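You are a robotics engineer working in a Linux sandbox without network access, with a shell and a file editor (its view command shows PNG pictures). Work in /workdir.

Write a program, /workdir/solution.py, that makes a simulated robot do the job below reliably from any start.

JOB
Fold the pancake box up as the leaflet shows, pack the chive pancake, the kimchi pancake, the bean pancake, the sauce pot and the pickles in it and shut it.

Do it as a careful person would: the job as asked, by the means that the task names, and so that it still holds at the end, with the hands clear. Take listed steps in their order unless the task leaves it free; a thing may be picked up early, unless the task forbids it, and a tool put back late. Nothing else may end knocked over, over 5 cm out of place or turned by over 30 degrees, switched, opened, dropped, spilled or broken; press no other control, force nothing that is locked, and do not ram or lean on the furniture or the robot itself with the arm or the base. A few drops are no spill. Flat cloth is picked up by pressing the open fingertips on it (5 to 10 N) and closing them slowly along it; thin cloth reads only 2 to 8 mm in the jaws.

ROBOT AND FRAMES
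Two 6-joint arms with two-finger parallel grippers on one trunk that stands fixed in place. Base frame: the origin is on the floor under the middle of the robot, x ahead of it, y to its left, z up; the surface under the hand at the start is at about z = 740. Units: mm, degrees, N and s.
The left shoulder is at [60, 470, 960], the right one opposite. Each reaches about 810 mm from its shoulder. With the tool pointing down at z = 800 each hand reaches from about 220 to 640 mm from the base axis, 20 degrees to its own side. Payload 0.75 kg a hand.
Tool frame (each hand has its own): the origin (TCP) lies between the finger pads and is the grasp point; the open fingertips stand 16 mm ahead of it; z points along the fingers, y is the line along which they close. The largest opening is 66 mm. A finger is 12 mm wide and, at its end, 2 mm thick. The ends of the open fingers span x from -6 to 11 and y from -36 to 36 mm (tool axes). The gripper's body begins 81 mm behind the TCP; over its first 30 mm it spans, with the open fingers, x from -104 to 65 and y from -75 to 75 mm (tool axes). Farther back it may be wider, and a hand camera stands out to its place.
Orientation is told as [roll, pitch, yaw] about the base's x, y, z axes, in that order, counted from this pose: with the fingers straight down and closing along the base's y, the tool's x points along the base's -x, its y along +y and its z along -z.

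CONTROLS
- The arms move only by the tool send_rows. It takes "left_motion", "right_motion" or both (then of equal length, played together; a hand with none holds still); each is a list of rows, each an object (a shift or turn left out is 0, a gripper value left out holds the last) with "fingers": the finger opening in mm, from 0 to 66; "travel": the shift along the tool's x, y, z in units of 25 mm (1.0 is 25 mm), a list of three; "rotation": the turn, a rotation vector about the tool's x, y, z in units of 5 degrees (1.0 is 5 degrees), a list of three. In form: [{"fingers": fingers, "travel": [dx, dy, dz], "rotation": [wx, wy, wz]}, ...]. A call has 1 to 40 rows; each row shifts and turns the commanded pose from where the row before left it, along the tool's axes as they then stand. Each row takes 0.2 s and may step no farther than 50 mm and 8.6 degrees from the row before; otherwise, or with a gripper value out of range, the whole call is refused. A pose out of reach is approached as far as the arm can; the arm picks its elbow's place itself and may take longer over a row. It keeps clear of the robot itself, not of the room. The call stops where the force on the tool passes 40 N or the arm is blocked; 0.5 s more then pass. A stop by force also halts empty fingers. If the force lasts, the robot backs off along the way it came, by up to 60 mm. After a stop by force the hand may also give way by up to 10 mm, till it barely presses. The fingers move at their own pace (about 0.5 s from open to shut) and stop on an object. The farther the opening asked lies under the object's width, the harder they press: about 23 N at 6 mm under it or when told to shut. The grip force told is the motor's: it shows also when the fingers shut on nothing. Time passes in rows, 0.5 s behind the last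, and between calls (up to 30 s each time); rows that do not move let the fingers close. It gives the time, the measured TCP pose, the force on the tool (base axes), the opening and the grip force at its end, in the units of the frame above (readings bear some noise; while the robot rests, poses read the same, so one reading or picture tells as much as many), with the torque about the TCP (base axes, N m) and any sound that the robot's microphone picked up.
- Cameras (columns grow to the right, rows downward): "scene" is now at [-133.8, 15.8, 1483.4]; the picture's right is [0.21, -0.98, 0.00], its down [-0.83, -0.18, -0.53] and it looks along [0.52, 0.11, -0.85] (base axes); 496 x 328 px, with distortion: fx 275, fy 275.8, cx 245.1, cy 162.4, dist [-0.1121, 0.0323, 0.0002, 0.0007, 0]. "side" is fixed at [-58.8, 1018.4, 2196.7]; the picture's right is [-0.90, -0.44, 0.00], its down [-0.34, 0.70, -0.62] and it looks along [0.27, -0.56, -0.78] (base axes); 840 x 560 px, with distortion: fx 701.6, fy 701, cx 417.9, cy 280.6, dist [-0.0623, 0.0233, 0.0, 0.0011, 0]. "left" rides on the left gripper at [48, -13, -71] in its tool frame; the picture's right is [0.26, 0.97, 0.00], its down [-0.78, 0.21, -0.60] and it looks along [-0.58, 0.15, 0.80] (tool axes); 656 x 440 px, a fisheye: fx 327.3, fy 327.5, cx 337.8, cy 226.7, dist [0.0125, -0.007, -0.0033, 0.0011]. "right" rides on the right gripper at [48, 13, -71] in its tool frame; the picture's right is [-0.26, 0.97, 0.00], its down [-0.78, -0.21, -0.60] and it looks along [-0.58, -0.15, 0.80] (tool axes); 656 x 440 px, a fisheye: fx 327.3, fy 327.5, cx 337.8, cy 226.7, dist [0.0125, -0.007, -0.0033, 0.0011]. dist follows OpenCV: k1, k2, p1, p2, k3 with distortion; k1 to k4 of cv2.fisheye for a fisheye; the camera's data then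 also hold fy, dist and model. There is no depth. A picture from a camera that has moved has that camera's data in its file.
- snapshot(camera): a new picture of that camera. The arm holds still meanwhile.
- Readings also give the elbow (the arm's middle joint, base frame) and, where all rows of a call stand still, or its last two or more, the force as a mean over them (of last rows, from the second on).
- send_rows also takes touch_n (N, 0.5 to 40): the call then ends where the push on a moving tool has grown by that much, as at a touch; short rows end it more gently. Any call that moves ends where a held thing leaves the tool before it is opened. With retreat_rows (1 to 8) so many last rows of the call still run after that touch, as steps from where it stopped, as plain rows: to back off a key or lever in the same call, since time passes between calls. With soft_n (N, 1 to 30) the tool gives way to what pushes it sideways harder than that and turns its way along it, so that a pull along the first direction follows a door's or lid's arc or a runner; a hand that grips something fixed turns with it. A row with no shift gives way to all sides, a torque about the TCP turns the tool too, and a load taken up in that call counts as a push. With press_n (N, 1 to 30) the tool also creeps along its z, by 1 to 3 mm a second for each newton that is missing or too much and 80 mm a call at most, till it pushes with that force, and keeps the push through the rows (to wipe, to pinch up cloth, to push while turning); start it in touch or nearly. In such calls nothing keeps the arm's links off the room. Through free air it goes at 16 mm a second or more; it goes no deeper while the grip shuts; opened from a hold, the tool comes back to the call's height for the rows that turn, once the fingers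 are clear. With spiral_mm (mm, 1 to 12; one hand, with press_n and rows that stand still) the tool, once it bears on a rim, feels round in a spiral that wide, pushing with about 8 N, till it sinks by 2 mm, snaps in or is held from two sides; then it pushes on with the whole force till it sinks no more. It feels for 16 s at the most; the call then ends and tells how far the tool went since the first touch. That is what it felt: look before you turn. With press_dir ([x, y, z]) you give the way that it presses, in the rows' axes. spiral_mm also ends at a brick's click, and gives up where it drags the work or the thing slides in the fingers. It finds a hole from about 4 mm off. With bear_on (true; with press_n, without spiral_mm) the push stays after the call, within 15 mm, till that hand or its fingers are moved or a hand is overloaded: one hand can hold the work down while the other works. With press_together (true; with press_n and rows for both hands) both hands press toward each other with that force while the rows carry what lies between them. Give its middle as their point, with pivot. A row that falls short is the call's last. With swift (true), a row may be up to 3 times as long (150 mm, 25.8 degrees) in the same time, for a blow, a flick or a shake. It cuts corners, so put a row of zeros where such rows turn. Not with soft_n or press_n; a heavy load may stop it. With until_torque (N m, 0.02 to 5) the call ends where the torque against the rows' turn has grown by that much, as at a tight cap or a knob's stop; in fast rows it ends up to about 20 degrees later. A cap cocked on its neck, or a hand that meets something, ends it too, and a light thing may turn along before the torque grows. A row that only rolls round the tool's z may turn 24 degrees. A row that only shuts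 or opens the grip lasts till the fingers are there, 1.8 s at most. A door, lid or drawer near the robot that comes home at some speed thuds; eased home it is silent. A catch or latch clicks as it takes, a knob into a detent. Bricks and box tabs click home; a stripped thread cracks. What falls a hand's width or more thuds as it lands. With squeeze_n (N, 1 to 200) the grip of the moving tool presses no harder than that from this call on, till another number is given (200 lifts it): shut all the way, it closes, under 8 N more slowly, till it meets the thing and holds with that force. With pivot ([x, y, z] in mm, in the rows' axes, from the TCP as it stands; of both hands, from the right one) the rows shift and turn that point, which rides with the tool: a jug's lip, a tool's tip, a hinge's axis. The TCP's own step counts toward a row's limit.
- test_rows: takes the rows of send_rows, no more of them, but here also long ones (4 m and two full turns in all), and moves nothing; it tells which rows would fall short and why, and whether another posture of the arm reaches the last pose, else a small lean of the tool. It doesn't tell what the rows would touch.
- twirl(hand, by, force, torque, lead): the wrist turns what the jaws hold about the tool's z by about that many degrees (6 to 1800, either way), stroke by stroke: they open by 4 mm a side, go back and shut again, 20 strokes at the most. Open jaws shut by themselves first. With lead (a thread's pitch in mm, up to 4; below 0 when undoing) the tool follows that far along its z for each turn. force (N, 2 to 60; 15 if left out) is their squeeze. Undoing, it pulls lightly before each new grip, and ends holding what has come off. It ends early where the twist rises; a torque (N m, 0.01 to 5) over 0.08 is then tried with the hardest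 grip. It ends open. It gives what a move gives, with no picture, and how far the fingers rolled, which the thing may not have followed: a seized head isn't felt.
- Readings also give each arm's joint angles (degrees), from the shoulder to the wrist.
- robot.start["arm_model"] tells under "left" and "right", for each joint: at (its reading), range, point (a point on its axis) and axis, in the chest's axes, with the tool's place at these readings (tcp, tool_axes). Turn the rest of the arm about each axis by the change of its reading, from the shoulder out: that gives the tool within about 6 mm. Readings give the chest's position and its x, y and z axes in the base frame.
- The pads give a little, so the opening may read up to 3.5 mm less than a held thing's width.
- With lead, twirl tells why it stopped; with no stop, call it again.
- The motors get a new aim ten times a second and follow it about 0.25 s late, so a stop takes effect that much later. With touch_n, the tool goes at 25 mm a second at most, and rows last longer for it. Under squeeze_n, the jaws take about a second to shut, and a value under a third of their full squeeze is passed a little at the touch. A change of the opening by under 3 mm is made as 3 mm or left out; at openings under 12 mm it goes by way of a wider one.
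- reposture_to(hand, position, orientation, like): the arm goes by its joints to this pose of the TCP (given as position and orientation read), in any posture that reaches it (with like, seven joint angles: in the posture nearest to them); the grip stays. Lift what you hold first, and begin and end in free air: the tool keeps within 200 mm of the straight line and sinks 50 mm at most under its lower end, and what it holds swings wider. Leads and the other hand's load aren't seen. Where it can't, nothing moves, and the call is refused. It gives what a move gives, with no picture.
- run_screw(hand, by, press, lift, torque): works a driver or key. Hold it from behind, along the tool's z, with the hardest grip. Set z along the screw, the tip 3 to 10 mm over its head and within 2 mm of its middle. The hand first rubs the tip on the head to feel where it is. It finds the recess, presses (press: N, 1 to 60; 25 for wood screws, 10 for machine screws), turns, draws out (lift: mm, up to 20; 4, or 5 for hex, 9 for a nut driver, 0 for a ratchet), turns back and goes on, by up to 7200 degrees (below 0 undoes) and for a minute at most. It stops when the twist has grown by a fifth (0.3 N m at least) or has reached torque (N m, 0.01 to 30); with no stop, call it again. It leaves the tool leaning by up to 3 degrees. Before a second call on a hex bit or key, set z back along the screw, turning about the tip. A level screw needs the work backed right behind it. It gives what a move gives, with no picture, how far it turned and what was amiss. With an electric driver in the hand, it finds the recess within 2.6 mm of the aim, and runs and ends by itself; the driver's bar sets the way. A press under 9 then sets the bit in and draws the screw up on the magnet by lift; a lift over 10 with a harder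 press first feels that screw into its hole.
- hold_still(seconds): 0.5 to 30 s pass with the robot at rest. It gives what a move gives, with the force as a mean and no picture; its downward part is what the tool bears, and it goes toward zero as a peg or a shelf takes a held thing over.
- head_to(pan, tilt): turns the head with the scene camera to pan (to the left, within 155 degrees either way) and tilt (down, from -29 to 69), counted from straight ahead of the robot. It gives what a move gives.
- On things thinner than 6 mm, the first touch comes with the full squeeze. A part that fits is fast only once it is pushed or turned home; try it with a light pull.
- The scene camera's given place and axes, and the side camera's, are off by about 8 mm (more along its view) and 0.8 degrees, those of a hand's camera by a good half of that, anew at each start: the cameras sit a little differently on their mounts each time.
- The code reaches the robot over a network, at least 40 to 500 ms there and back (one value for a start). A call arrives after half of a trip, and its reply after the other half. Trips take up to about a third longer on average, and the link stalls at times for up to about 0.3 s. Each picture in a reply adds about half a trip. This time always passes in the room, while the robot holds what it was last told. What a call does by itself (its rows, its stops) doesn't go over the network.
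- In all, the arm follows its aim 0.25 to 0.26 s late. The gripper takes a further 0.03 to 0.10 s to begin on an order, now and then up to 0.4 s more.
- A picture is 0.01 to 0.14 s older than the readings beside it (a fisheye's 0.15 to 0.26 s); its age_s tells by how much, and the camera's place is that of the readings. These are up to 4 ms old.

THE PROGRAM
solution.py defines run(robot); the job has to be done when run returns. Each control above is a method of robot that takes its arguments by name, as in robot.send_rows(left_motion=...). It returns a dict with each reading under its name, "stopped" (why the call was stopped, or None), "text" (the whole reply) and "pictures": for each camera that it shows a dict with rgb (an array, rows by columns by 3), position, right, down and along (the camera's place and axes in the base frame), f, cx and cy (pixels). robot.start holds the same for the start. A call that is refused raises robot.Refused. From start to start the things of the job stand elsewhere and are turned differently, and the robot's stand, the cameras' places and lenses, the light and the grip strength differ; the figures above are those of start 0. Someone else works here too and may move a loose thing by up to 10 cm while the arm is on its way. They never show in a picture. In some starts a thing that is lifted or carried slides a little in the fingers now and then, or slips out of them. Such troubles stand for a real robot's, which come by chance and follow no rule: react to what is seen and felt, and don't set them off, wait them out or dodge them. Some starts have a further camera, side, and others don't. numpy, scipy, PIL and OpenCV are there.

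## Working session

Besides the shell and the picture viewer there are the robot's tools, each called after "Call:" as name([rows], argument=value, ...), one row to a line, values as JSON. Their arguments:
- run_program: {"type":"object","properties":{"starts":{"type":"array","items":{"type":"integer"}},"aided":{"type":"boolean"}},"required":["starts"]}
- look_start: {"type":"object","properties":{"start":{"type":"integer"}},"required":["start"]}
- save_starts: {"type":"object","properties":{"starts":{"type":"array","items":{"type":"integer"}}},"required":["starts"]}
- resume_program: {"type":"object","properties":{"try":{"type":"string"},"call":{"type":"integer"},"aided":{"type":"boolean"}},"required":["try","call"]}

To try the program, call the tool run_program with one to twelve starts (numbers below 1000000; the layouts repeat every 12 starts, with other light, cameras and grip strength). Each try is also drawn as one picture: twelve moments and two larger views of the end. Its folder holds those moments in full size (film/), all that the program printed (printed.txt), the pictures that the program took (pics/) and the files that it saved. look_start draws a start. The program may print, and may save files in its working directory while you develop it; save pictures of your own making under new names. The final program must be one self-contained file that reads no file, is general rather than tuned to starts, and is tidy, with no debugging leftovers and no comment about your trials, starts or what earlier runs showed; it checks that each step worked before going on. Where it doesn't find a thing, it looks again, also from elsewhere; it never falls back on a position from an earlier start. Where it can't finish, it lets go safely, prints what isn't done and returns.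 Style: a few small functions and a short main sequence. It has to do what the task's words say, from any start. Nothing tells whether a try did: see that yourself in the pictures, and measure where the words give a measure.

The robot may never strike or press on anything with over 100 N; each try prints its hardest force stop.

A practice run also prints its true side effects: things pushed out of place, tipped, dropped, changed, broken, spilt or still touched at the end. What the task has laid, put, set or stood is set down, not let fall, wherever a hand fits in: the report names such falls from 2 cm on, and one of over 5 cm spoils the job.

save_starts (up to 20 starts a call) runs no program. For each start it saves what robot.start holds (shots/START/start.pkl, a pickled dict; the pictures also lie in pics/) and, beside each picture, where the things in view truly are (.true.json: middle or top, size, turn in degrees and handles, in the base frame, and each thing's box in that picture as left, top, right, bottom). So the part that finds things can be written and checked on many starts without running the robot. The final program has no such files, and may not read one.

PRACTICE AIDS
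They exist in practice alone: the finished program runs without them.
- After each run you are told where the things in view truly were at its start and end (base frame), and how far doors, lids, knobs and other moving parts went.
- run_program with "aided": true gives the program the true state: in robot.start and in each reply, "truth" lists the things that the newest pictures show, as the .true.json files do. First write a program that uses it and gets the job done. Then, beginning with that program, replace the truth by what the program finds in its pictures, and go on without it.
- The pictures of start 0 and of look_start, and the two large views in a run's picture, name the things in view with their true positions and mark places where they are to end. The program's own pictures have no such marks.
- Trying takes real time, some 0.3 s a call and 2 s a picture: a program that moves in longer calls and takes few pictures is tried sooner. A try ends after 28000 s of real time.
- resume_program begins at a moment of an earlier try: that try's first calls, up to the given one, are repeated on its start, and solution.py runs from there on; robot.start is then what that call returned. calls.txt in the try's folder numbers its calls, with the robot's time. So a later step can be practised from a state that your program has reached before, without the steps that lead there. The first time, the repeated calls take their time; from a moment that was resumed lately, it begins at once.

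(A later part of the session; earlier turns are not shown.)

View /workdir/w/a.png

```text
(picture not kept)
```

```bash
cd /workdir && sed -n 460,860p solution.py
```

```text
            spread = slope * np.polyval([k[4], k[1], k[0], 1], slope ** 2)
        return np.stack([p["cx"] + p["f"] * spread * x / radius, p["cy"] + p["fy"] * spread * y / radius], -1)

    def colours(self, pixels):
        """The colours at a grid of pixels; black outside the picture."""
        return cv2.remap(self.picture["rgb"].astype(np.float32), pixels.astype(np.float32), None, cv2.INTER_LINEAR)

    def across(self, edges):
        """Where edge points show, and which way is outward there."""
        at, along, out = (self.pixels(edges[:, 0] + 0.1 * way) for way in (0, edges[:, 1], edges[:, 2]))
        normals = unit(along - at)[:, ::-1] * [1, -1]
        return at, normals * np.sign(((out - at) * normals).sum(1))[:, None]


def view_of(picture):
    axes = Rotation.from_matrix(np.c_[picture["right"], picture["down"], picture["along"]]).as_matrix()
    return View(picture, np.array(picture["position"], float), axes)


def brown_ends(inside, drop, outside):
    """How sharply brown, yellow or orange gives way to the grey of the table, whatever shadow lies on it."""
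    tint = outside[..., 0] / (outside[..., 2] + 1)
    plain = (inside[..., 0] > 1.22 * tint * inside[..., 2]) & (inside[..., 0] > 50) & (outside[..., 2] > 40) & (tint < 2)
    return plain * (drop[..., 0] - tint * drop[..., 2]) / (inside[..., 0] + 1)


def black_ends(inside, drop, outside):
    """How sharply a black finger gives way to something light."""
    return (inside[..., 0] < 70) * (outside[..., 0] > 85) * drop[..., 0] / -200


@dataclass
class Shape:
    """Edge points (each a place, a way along and a way out), and the convex solids (normals, levels) they bound."""
    edges: np.ndarray
    solids: list
    contrast: object = brown_ends

    def placed(self, origin, axes):
        return Shape(self.edges @ axes.T + np.outer(X, origin),
                     [(normals @ axes.T, levels + normals @ axes.T @ origin) for normals, levels in self.solids],
                     self.contrast)

    def within(self, frame):
        return self.placed(frame.origin, frame.axes)

    def depth(self, origin, rays):
        """How far each ray gets before it meets the shape."""
        depth = np.full(len(rays), np.inf)
        for normals, levels in self.solids:
            rates = rays @ normals.T + 1e-12
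            meets = (levels - normals @ origin) / rates
            enters, leaves = np.where(rates < 0, meets, 0).max(1), np.where(rates > 0, meets, np.inf).min(1)
            depth = np.where(enters < leaves, np.minimum(depth, enters), depth)
        return depth

    def outline(self, view):
        """Which edge points lie on the outline in this view."""
        rays = unit(self.edges[:, 0] - view.origin)
        aside = unit(np.cross(rays, self.edges[:, 1]))
        aside *= np.sign((aside * self.edges[:, 2]).sum(1))[:, None] / view.picture["f"]
        return np.flatnonzero(np.all([np.isinf(self.depth(view.origin, rays + k * aside)) for k in (0.05, 3, 7)], 0))


def joined(shapes):
    return Shape(np.vstack([s.edges for s in shapes]), [solid for s in shapes for solid in s.solids])


def plate(outline, low, high):
    """A convex outline given thickness."""
    corners = np.c_[outline, np.zeros(len(outline))]
    edges, normals, levels = [], [Z, -Z], [high, -low]
    for a, b in zip(corners, np.roll(corners, -1, 0)):
        out = unit(np.cross(b - a, Z))
        out *= np.sign(out @ (a - corners.mean(0)))
        normals.append(out)
        levels.append(out @ a)
        for at in np.linspace(a, b, 2 * int(np.linalg.norm(b - a) / 7) + 1)[1::2]:
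            edges += [(at + high * Z, unit(b - a), out + Z), (at + low * Z, unit(b - a), out - Z)]
    return Shape(np.array(edges), [(np.array(normals), np.array(levels))])


PLATES = {name: plate(panel[3], 0, 3) for name, panel in PANELS.items()}


def card(angles, names=PANELS):
    """Panels of the box, in its frame, with the creases at these angles."""
    shapes = []
    for name in names:
        origin, *ends = folded(name, np.array([0 * Z, X, Y, Z]), angles)
        shapes.append(PLATES[name].placed(origin, (ends - origin).T))
    return joined(shapes)


def finger_edges(gap):
    """The fingers' edges as their own camera sees them, in the tool's frame."""
    lines = (((-0.97, -0.08, 16.38), (-21.3, 5.2, -44), -X), ((-0.97, -0.08, 16.38), (11.5, -0.08, 16.38), Z),
             ((9.27, 0.32, 16.38), (21.6, 25.9, -44), (1, 0.3, 0.3)))
    edges = np.array([(a + s * (b - a) + gap / 2 * Y, unit(b - a), out)
                      for a, b, out in np.array(lines) for s in np.linspace(0.1, 0.72, 10)])
    return Shape(np.vstack([edges, edges * [1, -1, 1]]), [], black_ends)


def sight(view, shape, reach):
    """Which of a shape's edge points are found within `reach` pixels, where, and the edges' normals there."""
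    chosen = shape.outline(view)
    at, normals = view.across(shape.edges[chosen])
    if not len(chosen):
        return chosen, at, normals
    steps = np.arange(-reach - 5, reach + 5.1, 0.5)
    spots = at[:, None] + steps[:, None] * normals[:, None]
    colours = np.mean([view.colours(spots + k * normals[:, None, ::-1] * [1, -1]) for k in range(-2, 3)], 0)
    score = shape.contrast(colours[:, :-20], colours[:, 8:-12] - colours[:, 12:-8], colours[:, 20:])
    peak = score[:, 1:-1].argmax(1)
    before, top, after = (score[np.arange(len(peak)), peak + k] for k in range(3))
    offset = steps[peak + 11] + 0.25 * (after - before) / np.maximum(2 * top - before - after, 1e-6)
    good = (top > 0.05) & (top >= np.maximum(before, after)) & (np.minimum(before, after) > 0)
    return chosen[good], (at + offset[:, None] * normals)[good], normals[good]


def fit(scene, spreads, reaches):
    """The values for which the (view, shape) pairs of scene(values) agree best, their doubts, and how many
    edge points agree in each pair."""
    spreads = np.array(spreads, float)
    values = 0 * spreads
    for reach in reaches:
        found = [sight(view, shape, reach) for view, shape in scene(values)]

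        def misses(values):
            return [((view.pixels(shape.edges[chosen, 0]) - at) * normals).sum(1)
                    for (view, shape), (chosen, at, normals) in zip(scene(values), found)]
        miss = np.concatenate(misses(values))
        slopes = np.array([np.concatenate(misses(values + step)) - miss for step in np.diag(spreads) / 100]) * 100
        change = 0 * spreads
        for scale in np.geomspace(reach, reach / 6, 12):
            weights = 0.03 * scale ** 2 / (scale ** 2 + (miss + change @ slopes) ** 2) ** 2
            doubt = np.linalg.inv(slopes * weights @ slopes.T + np.eye(len(values)))
            change = -doubt @ (slopes * weights @ miss + values / spreads)
        values = values + change * spreads
    return values, spreads * np.sqrt(np.diag(doubt)), [int((abs(miss) < 1.5).sum()) for miss in misses(values)]


GRID = 4.0
PLAN = np.stack(np.meshgrid(np.arange(-100, 1000, GRID), np.arange(-760, 760, GRID), TABLE, indexing="ij"), -1)[:, :, 0]


def tints(colours):
    """How much redder than blue, and than green, colours are."""
    red, green, blue = np.moveaxis(np.log(colours + 4), -1, 0)
    return red - blue, red - green


def search(view, parts, frames):
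    """Slide the box over the table from each of these frames; the frame in which it covers the most brown."""
    colours = view.colours(view.pixels(PLAN))
    warm, ruddy = tints(colours)
    lit = (colours[..., 1] > 50) & (PLAN[..., 0] > 180) & (PLAN[..., 0] < 700) & (abs(PLAN[..., 1]) < 550)
    grey, brown = np.percentile(warm[lit], [40, 95])
    brownness = np.float32(lit * np.clip((warm - (grey + brown) / 2) / 0.1, -1, 1))
    best = -np.inf, None
    for frame in frames:
        covered = np.zeros(PLAN.shape[:2], np.float32)
        for part in parts:
            points = frame.world(part.edges[:, 0]) - view.origin
            shadow = view.origin + points * (TABLE - view.origin[2]) / points[:, 2:]
            cv2.fillConvexPoly(covered, cv2.convexHull(np.int32((shadow - PLAN[0, 0])[:, 1::-1] / GRID + 0.5)), 1)
        left, top, width, height = cv2.boundingRect(np.uint8(covered))
        scores = cv2.matchTemplate(brownness, covered[top:top + height, left:left + width], cv2.TM_CCORR)
        row, column = np.unravel_index(scores.argmax(), scores.shape)
        if (score := scores.max() / covered.sum()) > best[0]:
            best = score, Frame(frame.origin + GRID * np.array([row - top, column - left, 0]), frame.axes[:, 1])
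    return best


HUES = {"grey": (0, 0), "brown": (0.5, 0.18), "yellow": (1.04, 0.27), "red": (1.22, 0.78), "green": (0.34, -0.3)}


@dataclass(frozen=True)
class Food:
    """A thing to pack: its size, and the hues and size of the patch that it shows from above."""
    name: str
    length: float
    width: float
    height: float
    hues: tuple
    patch: tuple


FOODS = [Food("chive pancake", 100, 50, 17, ("yellow", "green"), (98, 48)),
         Food("kimchi pancake", 100, 50, 17, ("red",), (98, 48)),
         Food("bean pancake", 56, 56, 17, ("yellow",), (53, 53)),
         Food("sauce pot", 51, 51, 25, ("reddish",), (34, 26)),
         Food("pickles", 51, 51, 25, ("greenish",), (34, 26))]
FINE_PLAN = np.stack(np.meshgrid(np.arange(190, 850.0), np.arange(-720, 720.0), TABLE), -1)[:, :, 0]


def showing(view, hues, darkest=40):
    """The view with its picture turned into 1 where it has one of these hues, and 0 elsewhere."""
    colours = cv2.GaussianBlur(view.picture["rgb"].astype(np.float32), (0, 0), 0.7)
    tint = np.dstack(tints(colours))
    greys = tint[(tint[..., 0] < 0.66) & (abs(colours[..., 0] - 160) < 85)]
    warm, ruddy = np.moveaxis(tint - np.median([*greys[::50], (0.37, 0.18)], 0), -1, 0)
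    nearest = np.argmin([(warm - a) ** 2 + (ruddy - b) ** 2 for a, b in HUES.values()], 0)
    kinds = {hue: nearest == index for index, hue in enumerate(HUES)}
    kinds.update(reddish=ruddy > 0.45 * warm + 0.06, greenish=(ruddy < 0.2 * warm - 0.08) & (warm > -0.05))
    marks = np.any([kinds[hue] for hue in hues], 0) & (colours.max(-1) > darkest)
    return View({**view.picture, "rgb": marks}, view.origin, view.axes)


def table_top(view):
    """Points that lie well within the table's edges."""
    bare = np.uint8(showing(view, ("grey",), 70).colours(view.pixels(PLAN)) * (abs(PLAN[..., 0] - 440) < 200) > 0.5)
    bare = cv2.morphologyEx(cv2.medianBlur(bare, 5), cv2.MORPH_OPEN, np.ones((23, 23)), borderValue=0)
    cv2.fillConvexPoly(bare, cv2.convexHull(cv2.findNonZero(bare)), 1)
    return PLAN[cv2.erode(bare, np.ones((25, 25))) > 0]


def sightings(view, food, floor=0, beside=()):
    """Where a food seems to lie: each a middle, the yaw of its length, and the mm by which its size is off."""
    top, marked = view.pixels(FINE_PLAN + (floor + food.height) * Z), showing(view, food.hues)
    patch = marked.colours(top) > 0.5
    if food.patch[0] > food.length - 10:
        patch &= marked.colours(view.pixels(FINE_PLAN + (floor + 4) * Z)) > 0.5
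    patch = np.uint8(patch)
    for other, middle, yaw in beside:
        corners = cv2.boxPoints((tuple((middle - FINE_PLAN[0, 0])[:2]), (other.length + 4, other.width + 4), float(yaw)))
        cv2.fillConvexPoly(patch, np.int32(corners + 0.5), 0)
    patch = cv2.morphologyEx(patch, cv2.MORPH_CLOSE, np.ones((9, 9)))
    plain, found = showing(view, ("grey", "brown"), 42 if floor else 62).colours(top), []
    for contour in cv2.findContours(patch, cv2.RETR_EXTERNAL, cv2.CHAIN_APPROX_NONE)[0]:
        (x, y), (a, b), yaw = cv2.minAreaRect(contour)
        off = abs(np.array([max(a, b), min(a, b)]) - food.patch)
        if (off < 0.22 * np.array(food.patch)).all() and cv2.contourArea(contour) > 0.68 * a * b:
            ring = np.int32(contour[:, 0] + 5 * unit(contour[:, 0] - (x, y)))
            if plain.take(ring @ [1, patch.shape[1]], mode="clip").mean() > 0.5:
                found.append((FINE_PLAN[0, 0] + (x, y, floor), yaw + 90 * (b > a), off.max()))
    return sorted(found, key=lambda place: place[2])


def share_seen(view, food, middle, yaw):
    """The share of a food's top that has the food's hues, if it lies at this place."""
    along, across = 0.45 * food.length - 0.45 * food.width + 0.33 * food.patch[1], 0.33 * food.patch[1]
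    top = [(a, b, food.height) for a in np.linspace(-along, along, 15) for b in np.linspace(-across, across, 15)]
    return showing(view, food.hues).colours(view.pixels(middle + top @ rot(Z, yaw).T)[None]).mean()


# ---------------------------------------------------------------- looking

def raw_view(rig, camera):
    return view_of(rig.call("snapshot", camera=camera)["pictures"][camera])


def corrected(view, arm, joints, errors):
    """A hand's view, given the offsets of the arm's six joints and the six errors of its camera's mount."""
    (tip, axes), (read_tip, read_axes) = arm.forward(joints + errors[:6]), arm.forward(joints)
    view, turn = view.moved(errors[6:]), axes @ read_axes.T
    return View(view.picture, tip + turn @ (view.origin - read_tip), turn @ view.axes)


def hand_view(rig, arm):
    return corrected(raw_view(rig, arm.name), arm, arm.joints, np.r_[arm.offsets, arm.mount])


def stand_clear(rig):
    """Take both hands up and to the sides."""
    rig.travel({arm: rig.at(arm.shoulder * [0, 1.1, 0] + [300, 0, 1040], DOWN, 66) for arm in rig.arms}, 260)


def head_view(rig):
    stand_clear(rig)
    return raw_view(rig, "scene").moved(rig.head_mount)


def find_box(rig, view):
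    """Where the box roughly lies, from the head's view."""
    parts = [card(rig.angles, [name]) for name in PANELS]
    turns = range(-40, 41, 2) if rig.angles else range(1, 360, 2)
    score, frame = search(view, parts, [rig.frame.moved([0, 0, turn]) for turn in turns])
    if score < 0.4:
        raise Trouble("the box is not to be seen")
    return frame.moved(fit(lambda by: [(view, card(rig.angles).within(frame.moved(by)))], [10, 10, 3], [6, 3, 2])[0])


STATIONS = [(-60, 150, 90, 0, 10, 45), (-70, 120, 70, -15, 25, 0), (0, 140, 70, -10, 35, 90), (30, 200, 110, 10, 20, 120),
            (-80, 230, 140, 15, 0, 60), (-70, 130, 120, 20, 40, 20), (-40, 250, 180, 10, 45, 70), (-100, 130, 170, -10, 15, -30)]


def calibrate(rig):
    """Look at the flat box from many sides, and fit its place with the errors of the joints and cameras."""
    head = head_view(rig)
    frame, flat, shots = find_box(rig, head), card({}), []
    rig.frame = Frame([400, 0], Y)
    for x, y, z, *tilt in STATIONS:
        rig.travel({arm: pose([x, rig.side(arm) * y, z], rig.tilted(arm, *tilt), 66) for arm in rig.arms}, 0)
        for index, arm in enumerate(rig.arms):
            fingers = finger_edges(arm.opening).placed(*arm.reading)
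            shots.append((index, raw_view(rig, arm.name), arm.joints, fingers))

    def scene(values):
        shape = flat.within(frame.moved(values[30:]))
        pairs = [(head.moved(values[24:30]), shape)]
        for index, view, joints, fingers in shots:
            errors = values[12 * index:12 * index + 12]
            pairs += [(corrected(view, rig.arms[index], joints, errors), shape), (view.moved(errors[6:]), fingers)]
        return pairs
    spreads = 2 * [1, 0.5, 0.5, 2.5, 1.5, 2.5, 5, 5, 10, 0.35, 0.35, 0.35] + [8, 8, 12, 0.7, 0.7, 0.7, 20, 20, 2]
    values, _, agreeing = fit(scene, spreads, [50, 40, 30, 20, 15, 10, 6, 4, 4])
    if sorted(agreeing[1::2])[2] < 50:
        return False
    for arm, errors in zip(rig.arms, (values[:12], values[12:24])):
        arm.offsets, arm.mount, arm.aim = errors[:6], errors[6:], arm.aim + errors[:6]
    rig.head_mount, rig.frame = values[24:30], frame.moved(values[30:])
    rig.table = table_top(head.moved(rig.head_mount))
    return True


def watch(rig, *arms):
    """Take hands to where they overlook the box."""
    def post(arm):
        if arm is rig.back and "back" in rig.angles:
            return pose([-35, 210, 280], rig.tilted(arm, 14, -6, 15), 66)
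        return pose([-35, rig.side(arm) * 135, 170], rig.tilted(arm, 16, 10, 15), 66)
    rig.travel({arm: post(arm) for arm in arms}, 250 if rig.back in arms and "back" in rig.angles else 110)


def refit(rig, views):
    """Fit the box's place and its loose creases to its outline. Tells how many edge points agree."""
    loose = [name for name in rig.angles if name in LID_PARTS or "inner" not in rig.angles]

    def state(by):
        return rig.frame.moved(by), {**rig.angles, **{name: rig.angles[name] + a for name, a in zip(loose, by[3:])}}

    def scene(by):
        frame, angles = state(by)
        shape = card(angles).within(frame)
        return [(view, shape) for view in views]
    by, _, agreeing = fit(scene, [30, 30, 12] + [12] * len(loose), [45, 30, 20, 12, 6, 4, 3])
    rig.frame, rig.angles = state(by)
    return sum(agreeing)


def flutes(view, frame, angles, ear):
    """How clearly the corrugation shows where an ear's upper edge would be."""
    corners = np.array(PANELS[ear][3])
    ys = np.linspace(abs(corners[4, 1]) + 8, abs(corners[2, 1]), 100)
    edge = np.c_[np.interp(ys, abs(corners[:1:-1, 1]), corners[:1:-1, 0]), np.sign(corners[0, 1]) * ys, np.full(100, 1.5)]
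    light = np.log(view.colours(view.pixels(frame.world(folded(ear, edge, angles))[None]))[..., 0] + 30)
    return abs(np.mean(np.clip(light - cv2.blur(light, (15, 1)), -0.15, 0.15) * np.exp(2j * np.pi * ys / 7.5)))


def sweep(rig, views, name):
    """Try a crease at all its angles, with the crease that carries it, and keep what agrees best."""
    parent, now = PANELS[name][0], rig.angles.setdefault(name, 0)

    def outline(angles):
        shape = card(angles).within(rig.frame)
        found = sum(len(np.unique(sight(view, shape, 3)[1] // 7, axis=0)) for view in views)
        return found - abs(angles[name] - now) / 15

    def ribs(angles):
        return sum(flutes(view, rig.frame, angles, name) for view in views)
    if parent not in ("base", "back"):
        sweep(rig, views, parent)
    if name.endswith(" ear"):
        trials = [{name: a, parent: rig.angles[parent] + b} for a in range(-40, 125) for b in (-1.5, 0, 1.5)]
    elif name in ("back", "lid"):
        trials = [{"back": b, "lid": total - b} for b in range(0, 91, 10) for total in range(b - 10, 3 * b + 40, 2) if total < b + 96]
    else:
        trials = [{name: a} for a in range(0, 125, 2)]
    rig.angles = max(({**rig.angles, **trial} for trial in trials), key=ribs if name.endswith(" ear") else outline)
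    return refit(rig, views)


def examine(rig, views, unsure):
    agreeing = refit(rig, views)
    for name in unsure:
        agreeing = sweep(rig, views, name)
    return agreeing


def look(rig, *unsure):
    """Find the box's place anew with the free hands' cameras, and the angles of the creases named."""
    for _ in range(3):
        views = [hand_view(rig, arm) for arm in rig.arms if not arm.push.any()]
        agreeing = examine(rig, views, unsure)
        if agreeing > 40 * len(views):
            return
        rig.frame = find_box(rig, head_view(rig))
        watch(rig, *rig.arms)
    raise Trouble("the box does not look as it should")


# ---------------------------------------------------------------- holding and moving the box

def heel(axes):
    """How far a slanted fingertip's lower corner lies under its middle."""
    return 5 * abs(axes[2, 0])


def hold(rig, arm, x, y, tilt, z=4, force=18):
    """Pin the box to the table with shut fingertips."""
```

```bash
cd /workdir && sed -n 860,1250p solution.py
```

```text
    """Pin the box to the table with shut fingertips."""
    axes = rig.tilted(arm, *tilt)
    spot = pose([x, y, z + heel(axes)], axes)
    rig.approach(arm, spot.moved(10 * Z))
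    rig.go(arm, spot, spot.pushing(-force * Z), step=5)


def work(rig, arm, *poses, step=3, wait=1):
    """Move one hand while the other, which holds the box, leans against its push."""
    holder, plan = rig.other(arm), rig.line(arm, poses, step)
    shoves = [push * [1, 1, 0] for _, _, push in plan]
    against = [(holder.aim, holder.gap, holder.push * Z - shove + capped(0.4 * shove, 3.7)) for shove in shoves]
    rig.play({arm: plan, holder: against}, wait)


def insist(rig, arm, most, seconds):
    """Push harder, up to `most` newtons, till the fingers are where they should be; then let the crease set."""
    for _ in range(4):
        aim = rig.aimed(arm)
        way = unit(aim.push)
        lag = (aim.at - rig.reached(arm).at) @ way
        give = unit(arm.push) @ arm.compliance() @ unit(arm.push)
        if lag < 1 or aim.push @ way > most - 0.05:
            break
        work(rig, arm, aim.pushing(aim.push + min(lag / give, most / 4, most - aim.push @ way) * way))
    rig.call("hold_still", seconds=seconds)


def on_the_way(frame, x, share):
    """The box's frame when it has made this share of the way to lie square, x in front of the robot."""
    return frame.moved(share * np.array([x - frame.origin[0], -frame.origin[1], -atan(*frame.axes[1::-1, 0])]))


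def place(rig, x):
    """Drag the box, under a fingertip of each hand, till it lies square, x in front of the robot."""
    spots = {rig.front: pose([0, -45, 3.5], rig.tilted(rig.front, -8, 15, 0)),
             rig.back: pose([20, 270, 3], rig.tilted(rig.back, 0, 0, 0))}
    for _ in range(8):
        start, goal = rig.frame, on_the_way(rig.frame, x, 1)
        shift, turn = np.linalg.norm(goal.origin - start.origin), acos(start.axes[0, 0])
        if shift < 9 and turn < 2:
            return
        if turn > 45:
            break
        rig.travel({arm: spot.above(15) for arm, spot in spots.items()})
        rig.play({arm: rig.line(arm, [spot, spot.pushing(-13 * Z)], 4) for arm, spot in spots.items()})
        plans = {arm: [] for arm in spots}
        for share in np.linspace(0, 1, int(shift / 6 + turn) + 3):
            rig.frame = on_the_way(start, x, share)
            for arm, spot in spots.items():
                friction = 6.5 * unit(goal.world(spot.at) - start.world(spot.at))
                plans[arm].append((arm.inverse(*rig.frame.world_pose(spot), arm.aim), 0, friction - 13 * Z))
        rig.play(plans, 3)
        watch(rig, *rig.arms)
        look(rig)
    raise Trouble("the box does not slide to where both hands reach it")


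# ---------------------------------------------------------------- folding

def pinned(rig, holder, pin):
    """Have a hand pin the box, and see that the box has not moved before it got there."""
    tries = 0
    while not holder.push.any():
        if (tries := tries + 1) > 4:
            raise Trouble("the box cannot be held down")
        pin(rig)
        meant = rig.aimed(holder).at
        look(rig)
        if np.linalg.norm(rig.aimed(holder).at - meant) > 5:
            watch(rig, holder)


def crease(rig, arm, name, least, pin, bend):
    """Pin the box and bend a crease, a little farther each time, till it stays at `least` degrees or more."""
    for extra in (0, 4, 7, 9, 10):
        with rig.trying():
            pinned(rig, rig.other(arm), pin)
            bend(extra)
        watch(rig, *[hand for hand in rig.arms if hand is arm or not hand.push.any()])
        look(rig, name)
        if rig.angles[name] >= least - extra / 3:
            return
    raise Trouble(f"the box's {name} does not stay folded")


def pry(rig, arm, hinge, out, length, axes, lift, push, heights):
    """Press an open finger on a flat panel's edge and lift it by friction, so that a fingertip then fits under it.
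    Tells whether the finger stayed on the panel."""
    def finger(reach, z, slope, inward=0, upward=0):
        return pose(hinge + reach * out + (z + heel(axes)) * Z, lean(out, slope) @ axes, 66, out, upward * Z - inward * out)
    r = length - 1
    rig.approach(arm, finger(r + 7, 10, 10))
    for top in heights:
        work(rig, arm, finger(r + 6, 0, 10, 0, -3), finger(r, 0, 10, 0.4 * push, -3), finger(r, 0, 12, push, -2), step=2)
        work(rig, arm, *[finger(r * cos(a), r * sin(a), 12 + a / 3, push, lift * min(a / 18, 1) - push * sin(a))
                         for a in np.linspace(0, top, 7)[1:]], step=5, wait=3)
        stayed = (rig.aimed(arm).at - rig.reached(arm).at) @ out < 2 * push
        work(rig, arm, finger(r * cos(0.7 * top), r * sin(0.7 * top), 12 + top / 4.5, 0.6 * push),
             *[finger(reach, r * sin(top / 3), 12 + top / 4.5) for reach in (r, r + 7)], step=5)
    return stayed


def on_edge(hinge, out, length, axes, angle, force, hug):
    """An open finger under a panel's edge at this angle, pushing it on with `force` and toward its crease with `hug`."""
    along, onward = cos(angle) * out + sin(angle) * Z, cos(angle) * Z - sin(angle) * out
    edge, steep = hinge + 1.5 * Z + length * along - 1.5 * onward, max(angle, 62)
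    tip = edge - min(np.interp(angle, [25, 70], [8, 13]), edge[2]) * (cos(steep) * out + sin(steep) * Z)
    return pose(tip + heel(axes) * Z, axes, np.interp(angle, [20, 90], [60, 30]), out,
                force * onward - np.interp(angle, [30, 70], [min(hug, 3 * force), 0]) * along)


ENDS = {"far": 1, "near": -1}
SIDE_TILTS = {"near": ((0, 20, 90), (0, 36, 65)), "far": ((0, 38, 90), (0, 36, 105))}


def on_side(rig, end, angle, force):
    out = ENDS[end] * X
    axes = lean(out, np.interp(angle, [50, 110], [22, 8])) @ rig.tilted(rig.back, *SIDE_TILTS[end][0])
    return on_edge(101.5 * out + 50 * Y, out, 48.2, axes, angle, force, 6)


def fold_side(rig, end):
    """Raise a side and bend it far over, so that it springs back to upright."""
    arm, name, out = rig.back, end + " side", ENDS[end] * X

    def pin(_):
        place(rig, {"near": 460, "far": 362}[end])
        hold(rig, rig.front, 35 * ENDS[end], -4, SIDE_TILTS[end][1], force=20)

    def bend(extra):
        if rig.angles.get(name, 0) < 48:
            corner_first = rot(Z, 8 * ENDS[end]) @ rig.tilted(arm, *SIDE_TILTS[end][0])
            if not pry(rig, arm, 101.5 * out + 22 * Y, out, 48.2, corner_first, 8.5, 19 + extra / 4, (36,)):
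                return
            rig.angles[name] = 11
            watch(rig, arm)
            look(rig)
        first, most = max(8, rig.angles[name] - 15), 153 + extra * (rig.angles[name] > 60)
        under = on_side(rig, end, first, 0)
        rig.approach(arm, under.moved(8 * out + 8 * Z))
        work(rig, arm, under.moved(8 * out).pushing(-Z), under.pushing(-Z),
             *[on_side(rig, end, a, np.interp(a, [first - 4, first + 25, 135, 150], [0, 6.5, 6.5, 9]))
               for a in np.linspace(first + 2, most, 15)], step=6)
        if rig.reached(arm).at[2] > rig.aimed(arm).at[2] - 8:
            insist(rig, arm, 15 + extra / 2, 5)
            rig.angles.update({name: 88, end + " front ear": -22, end + " back ear": -22})
        work(rig, arm, *[on_side(rig, end, a, max(0, a - 88) / 8.6) for a in range(140, 69, -10)], step=6)
    watch(rig, *rig.arms)
    crease(rig, arm, name, 86, pin, bend)


EAR_TILTS = {"far": ((7, 28, 71), (-12, 20, 90)), "near": ((27, 15, 35), (15, 27, 98))}


def propping(rig, holder, end, gap):
    """One fingertip on the floor of the box and, when wide open, the other finger's back against a side's upper edge."""
    out, axes = ENDS[end] * X, rig.tilted(holder, *EAR_TILTS[end][1])
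    foot, across = np.array([0, 52 * rig.side(holder) - 6, 4 + heel(axes)]), axes[:, 1] * np.sign(axes[:, 1] @ out)
    tip, back = foot + 68 * across, 0.41 * across - axes[:, 2]
    touch = tip + back * (49.7 - tip[2]) / back[2]
    return pose(foot + (103.5 - touch @ out) * out, axes, gap, -out)


def on_ear(rig, arm, end, angle, force):
    """Shut fingers behind an ear's upper edge when the ear stands at this angle."""
    out, way, axes = ENDS[end] * X, rig.side(arm) * Y, rig.tilted(arm, *EAR_TILTS[end][0])
    up, inward = sin(86) * Z + cos(86) * out, cos(86) * Z - sin(86) * out
    along, onward = cos(angle) * way + sin(angle) * inward, cos(angle) * inward - sin(angle) * way
    shaft = 18 * axes[:, 2] / (axes[:, 2] @ up)
    edge = 101.5 * out + 93.3 * way + 1.5 * Z + 46 * up + (np.interp(angle, [0, 60], [42, 36]) + shaft @ along / 2) * along
    return pose(edge - max(9, 4 - shaft @ onward) * onward - shaft, axes, push=force * onward)


def fold_ear(rig, arm, end):
    """Turn an ear far in, so that it springs back to square, while the other hand props its side."""
    name, most, least = (end + " back ear", 160, 90) if arm is rig.back else (end + " front ear", 143, 80)
    holder = rig.other(arm)

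    def bend(extra):
        first = 45 if rig.angles.get(name, 0) > 60 else -55
        rig.go(holder, propping(rig, holder, end, 66).pushing(-14 * Z), step=3)
        rig.travel({arm: on_ear(rig, arm, end, first, 0)}, 75)
        work(rig, arm, *[on_ear(rig, arm, end, a, np.interp(a, [-20, 10], [0, 1.6]))
                         for a in np.linspace(first + 10, most + extra, 15)], step=9)
        insist(rig, arm, 4, 3)
        work(rig, arm, *[on_ear(rig, arm, end, a, max(0, a - 85) / 38) for a in np.linspace(135, 70, 6)], step=9)
        rig.go(holder, propping(rig, holder, end, 40).pushing(-14 * Z), step=3)
        rig.angles[name] = least + 5

    def pin(_):
        place(rig, 395)
        loose = propping(rig, holder, end, 40)
        rig.approach(holder, loose.moved(10 * Z))
        rig.go(holder, loose, loose.pushing(-14 * Z), step=3)
    watch(rig, *rig.arms)
    crease(rig, arm, name, least, pin, bend)


AT_FRONT = lean(-X, 10) @ DOWN


def on_front(angle, force):
    axes = lean(-Y, np.interp(angle, [50, 95], [22, 0])) @ AT_FRONT
    return on_edge(-96.5 * Y, -Y, 100.5, axes, angle, force, 3)


def pin_for_front(rig):
    place(rig, 395)
    hold(rig, rig.back, 13, 38, (8, 27, 68))


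def raise_front(rig):
    """Bend the front wall up against the ears."""
    arm = rig.front

    def bend(extra):
        pry(rig, arm, -96.5 * Y, -Y, 100.5, DOWN, 3.3, 9 + extra / 4, (9, 32))
        work(rig, arm, on_front(4, 0).moved(-8 * Y))
        work(rig, arm, on_front(4, 0), on_front(4, 1),
             *[on_front(a, np.interp(a, [5, 35], [1, 3.3])) for a in np.linspace(10, 95, 12)], step=8, wait=8)
        work(rig, arm, *[on_front(a, np.interp(a, [50, 95], [0, 3.3])) for a in np.linspace(90, 35, 6)], step=8)
        rig.angles["front"] = 47
    watch(rig, *rig.arms)
    crease(rig, arm, "front", 38, pin_for_front, bend)


def rolling(front, curl):
    """A fingertip on the inner wall, at this angle of the front wall and this sum of the two creases above it."""
    a = front + curl - 90
    tip = folded("inner", np.array([0, -184.5, -1]), {"front": front, "top": curl / 2, "inner": curl / 2})
    return pose(tip - np.interp(a, [0, 20, 90], [1.5, 5, 0]) * Y, lean(-Y, np.interp(a, [-30, 5], [25, 0])) @ AT_FRONT,
                np.interp(a, [-50, 5, 20, 70, 110, 140], [0, 30, 30, 56, 56, 42]), Y,
                np.interp(a, [-45, 0, 80, 110, 160], [0, 3, 7, 7, 0]) * rot(X, -a) @ Y)


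TAP_TILTS = {"far": (3, 34, 110), "near": (27, 14, 21)}


def tap_side(rig, end):
    """Nudge a side, which the prop has eased outward, upright again."""
    arm, sign, axes = rig.front, ENDS[end], rig.tilted(rig.front, *TAP_TILTS[end])
    shaft = 15 * axes[:, 2] / axes[2, 2]
    touch = pose([sign * (103 + max(8 - sign * shaft[0], 4)), -70 - shaft[1], 34], axes)
    rig.travel({arm: touch.moved(26 * sign * X)})
    work(rig, arm, touch.pushing(-2 * sign * X))
    work(rig, arm, touch.moved(22 * sign * X))


def seat_tabs(rig):
    """Pinch the double wall at its foot, ease the grip while pushing down, then press on the wall's top."""
    arm, axes = rig.front, AT_FRONT
    for _ in range(3):
        work(rig, arm, pose([0, -85, 7], axes, 28, push=-8 * Z))
        insist(rig, arm, 20, 0.5)
        work(rig, arm, pose([0, -93.3, 7], axes, 8), pose([0, -93.3, 7], axes), step=2, wait=5)
        if arm.opening < 12:
            break
    pinched = arm.opening < 12
    for squeeze_n in (12, 6, 3):
        rig.go(arm, pose([0, -93.3, 3], axes, push=-16 * Z), step=2, wait=3, squeeze_n=squeeze_n)
    rig.go(arm, pose([0, -93.3, 8], axes, 24), wait=5)
    rig.go(arm, pose([0, -93.3, 70], axes, 24), squeeze_n=200)
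    if pinched:
        ridge = pose([0, -90, 53], rig.tilted(arm, 0, 0, -74))
        rig.approach(arm, ridge.moved(10 * Z), 70)
        rig.go(arm, ridge, ridge.pushing(-26 * Z), step=3, wait=3)


def lock_front(rig):
    """Roll the inner wall over the ears and press its tabs in, till they are heard to click."""
    arm, clicks = rig.front, rig.clicks
    straight = [(front, 0) for front in np.linspace(42, 90, 6)] + [(90, curl) for curl in range(30, 141, 10)]
    curled = [(48, 50), (48, 75), (48, 100), (64, 100), (80, 100), (95, 100), (95, 115), (92, 130), (90, 140)]

    def bend(_):
        astride = pose([0, -85, 20], AT_FRONT, 28, push=-5 * Z)
        if rig.angles["front"] < 80:
            for end in ENDS:
                tap_side(rig, end)
            path = [rolling(*angles) for angles in (curled if "inner" in rig.angles else straight)]
            rig.approach(arm, path[0].moved(-25 * Y, push=0 * Z))
            work(rig, arm, *path, astride, step=5)
        else:
            rig.approach(arm, pose([0, -90, 20], AT_FRONT, 36))
        rig.angles = dict.fromkeys([*rig.angles, "top", "inner"], 89.5)
        seat_tabs(rig)
    for _ in range(4):
        crease(rig, arm, "front", 83, pin_for_front, bend)
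        if rig.clicks > clicks:
            return
    raise Trouble("the tabs of the front wall do not click home")


def pin_for_lid(rig):
    hold(rig, rig.front, 0, 0, (0, 25, 90))


def raise_back(rig):
    """Bend the back wall up by the far end of the lid."""
    arm = rig.back

    def hook(a):
        return pose([0, 96.5 + 247.5 * cos(a), 2 + 247.5 * sin(a)], lean(Y, np.interp(a, [40, 95], [48, 36])) @ DOWN, 66, Y)

    def bend(extra):
        pry(rig, arm, 96.5 * Y, Y, 271.5, DOWN, 1.2, 7 + extra / 3, (36,))
        work(rig, arm, hook(1).moved(30 * Y), hook(1), step=8)
        work(rig, arm, *map(hook, np.linspace(3, 103, 14)), step=14, wait=15)
        work(rig, arm, *map(hook, np.linspace(95, 38, 8)), step=14)
        rig.go(arm, rig.aimed(arm).backed(50))
        rig.angles.update(back=33, lid=12)
    watch(rig, *rig.arms)
    place(rig, 395)
    crease(rig, arm, "back", 20, pin_for_lid, bend)


def jaws(rig, name, along, swing, roll, spot, gap, sink=0):
    """Jaws that reach round a rim of the lid, at a spot (outward, upward) from the crease of the panel there."""
    _, out, crease_at, _ = PANELS[name]
    axis = np.cross(out, Z)
    y = rot(axis, roll) @ Z
    z = rot(y, swing) @ rot(axis, roll) @ -out
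    at = (crease_at + spot[0]) * out + along * abs(axis) + (1.5 + spot[1]) * Z
    at, *ends = folded("lid", at + [0 * Z, np.cross(z, y), -y, z], {**rig.angles, "back": rig.angles["back"] - sink})
    return pose(at, (ends - at).T, gap)


def twist(rig, name, along, swing, most, sink=0):
    """Take a wing or the flap between the fingers and turn it about its crease."""
    arm = rig.back

    def grip(a, gap=0):
        spot = (27 - sink / 2) * np.array([cos(a), sin(a)])
        return jaws(rig, name, along, swing, a, spot, gap, np.interp(a, [55, most], [0, sink]))
    rig.travel({arm: grip(0, 60).backed(50)}, 265)
    rig.go(arm, grip(0, 60))
    rig.settle(arm)
    rig.go(arm, grip(0), wait=4)
    if arm.opening > 1:
        rig.go(arm, *map(grip, np.linspace(0, most, 8)), wait=5)
        rig.go(arm, *map(grip, np.linspace(most, most - 56, 4)))
        rig.angles[name] = 0.52 * most
    loose = rig.aimed(arm).moved(0, gap=24)
    rig.go(arm, loose, wait=3)
    rig.go(arm, loose.backed(45))


def squeeze(rig, name, most):
    """Press a half-folded wing nearly flat on the lid, with one finger behind the lid."""
    arm, sign = rig.back, ENDS[name.split()[0]]

    def grip(a, more):
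        tip, edge = np.array([-23, -1.5]), 40 * np.array([cos(a), sin(a)])
        roll = atan(*(edge - tip))
        spot = (tip + edge) / 2 + np.clip(roll / 8, -3, 3) * np.array([cos(roll), -sin(roll)])
        return jaws(rig, name, 293, sign * (90 - 0.37 * roll), -roll, spot, np.linalg.norm(edge - tip) + more)
    wide = jaws(rig, name, 293, sign * 87, -10, (-3, 20), 66)
    rig.travel({arm: wide.backed(85)}, 250)
    rig.go(arm, wide)
    rig.settle(arm)
    rig.go(arm, grip(73, -2).moved(0, gap=66), grip(73, -2), wait=3)
    rig.go(arm, *[grip(a, np.interp(a, [73, 150], [-2, -5])) for a in np.linspace(73, most, 9)], step=4, wait=25)
    loose = grip(118, 0).moved(0, gap=66)
    rig.go(arm, grip(135, -2), grip(118, 0), loose, step=4, wait=3)
    rig.go(arm, loose.backed(85))
    rig.angles[name] = 94


def fold_wing(rig, end):
    name = end + " wing"
    crease(rig, rig.back, name, 55, pin_for_lid, lambda extra: twist(rig, name, 292, 68 * ENDS[end], 130))
    crease(rig, rig.back, name, 84, pin_for_lid, lambda extra: squeeze(rig, name, 151 + extra))


def fold_flap(rig):
    crease(rig, rig.back, "flap", 50, pin_for_lid, lambda extra: twist(rig, "flap", -30, 20, 115 + extra, 20))


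def fold_box(rig):
    for end in ("near", "far"):
        fold_side(rig, end)
    for arm in (rig.back, rig.front):
        for end in ENDS:
            fold_ear(rig, arm, end)
    raise_front(rig)
    lock_front(rig)
    raise_back(rig)
    for end in ENDS:
        fold_wing(rig, end)
    fold_flap(rig)
```

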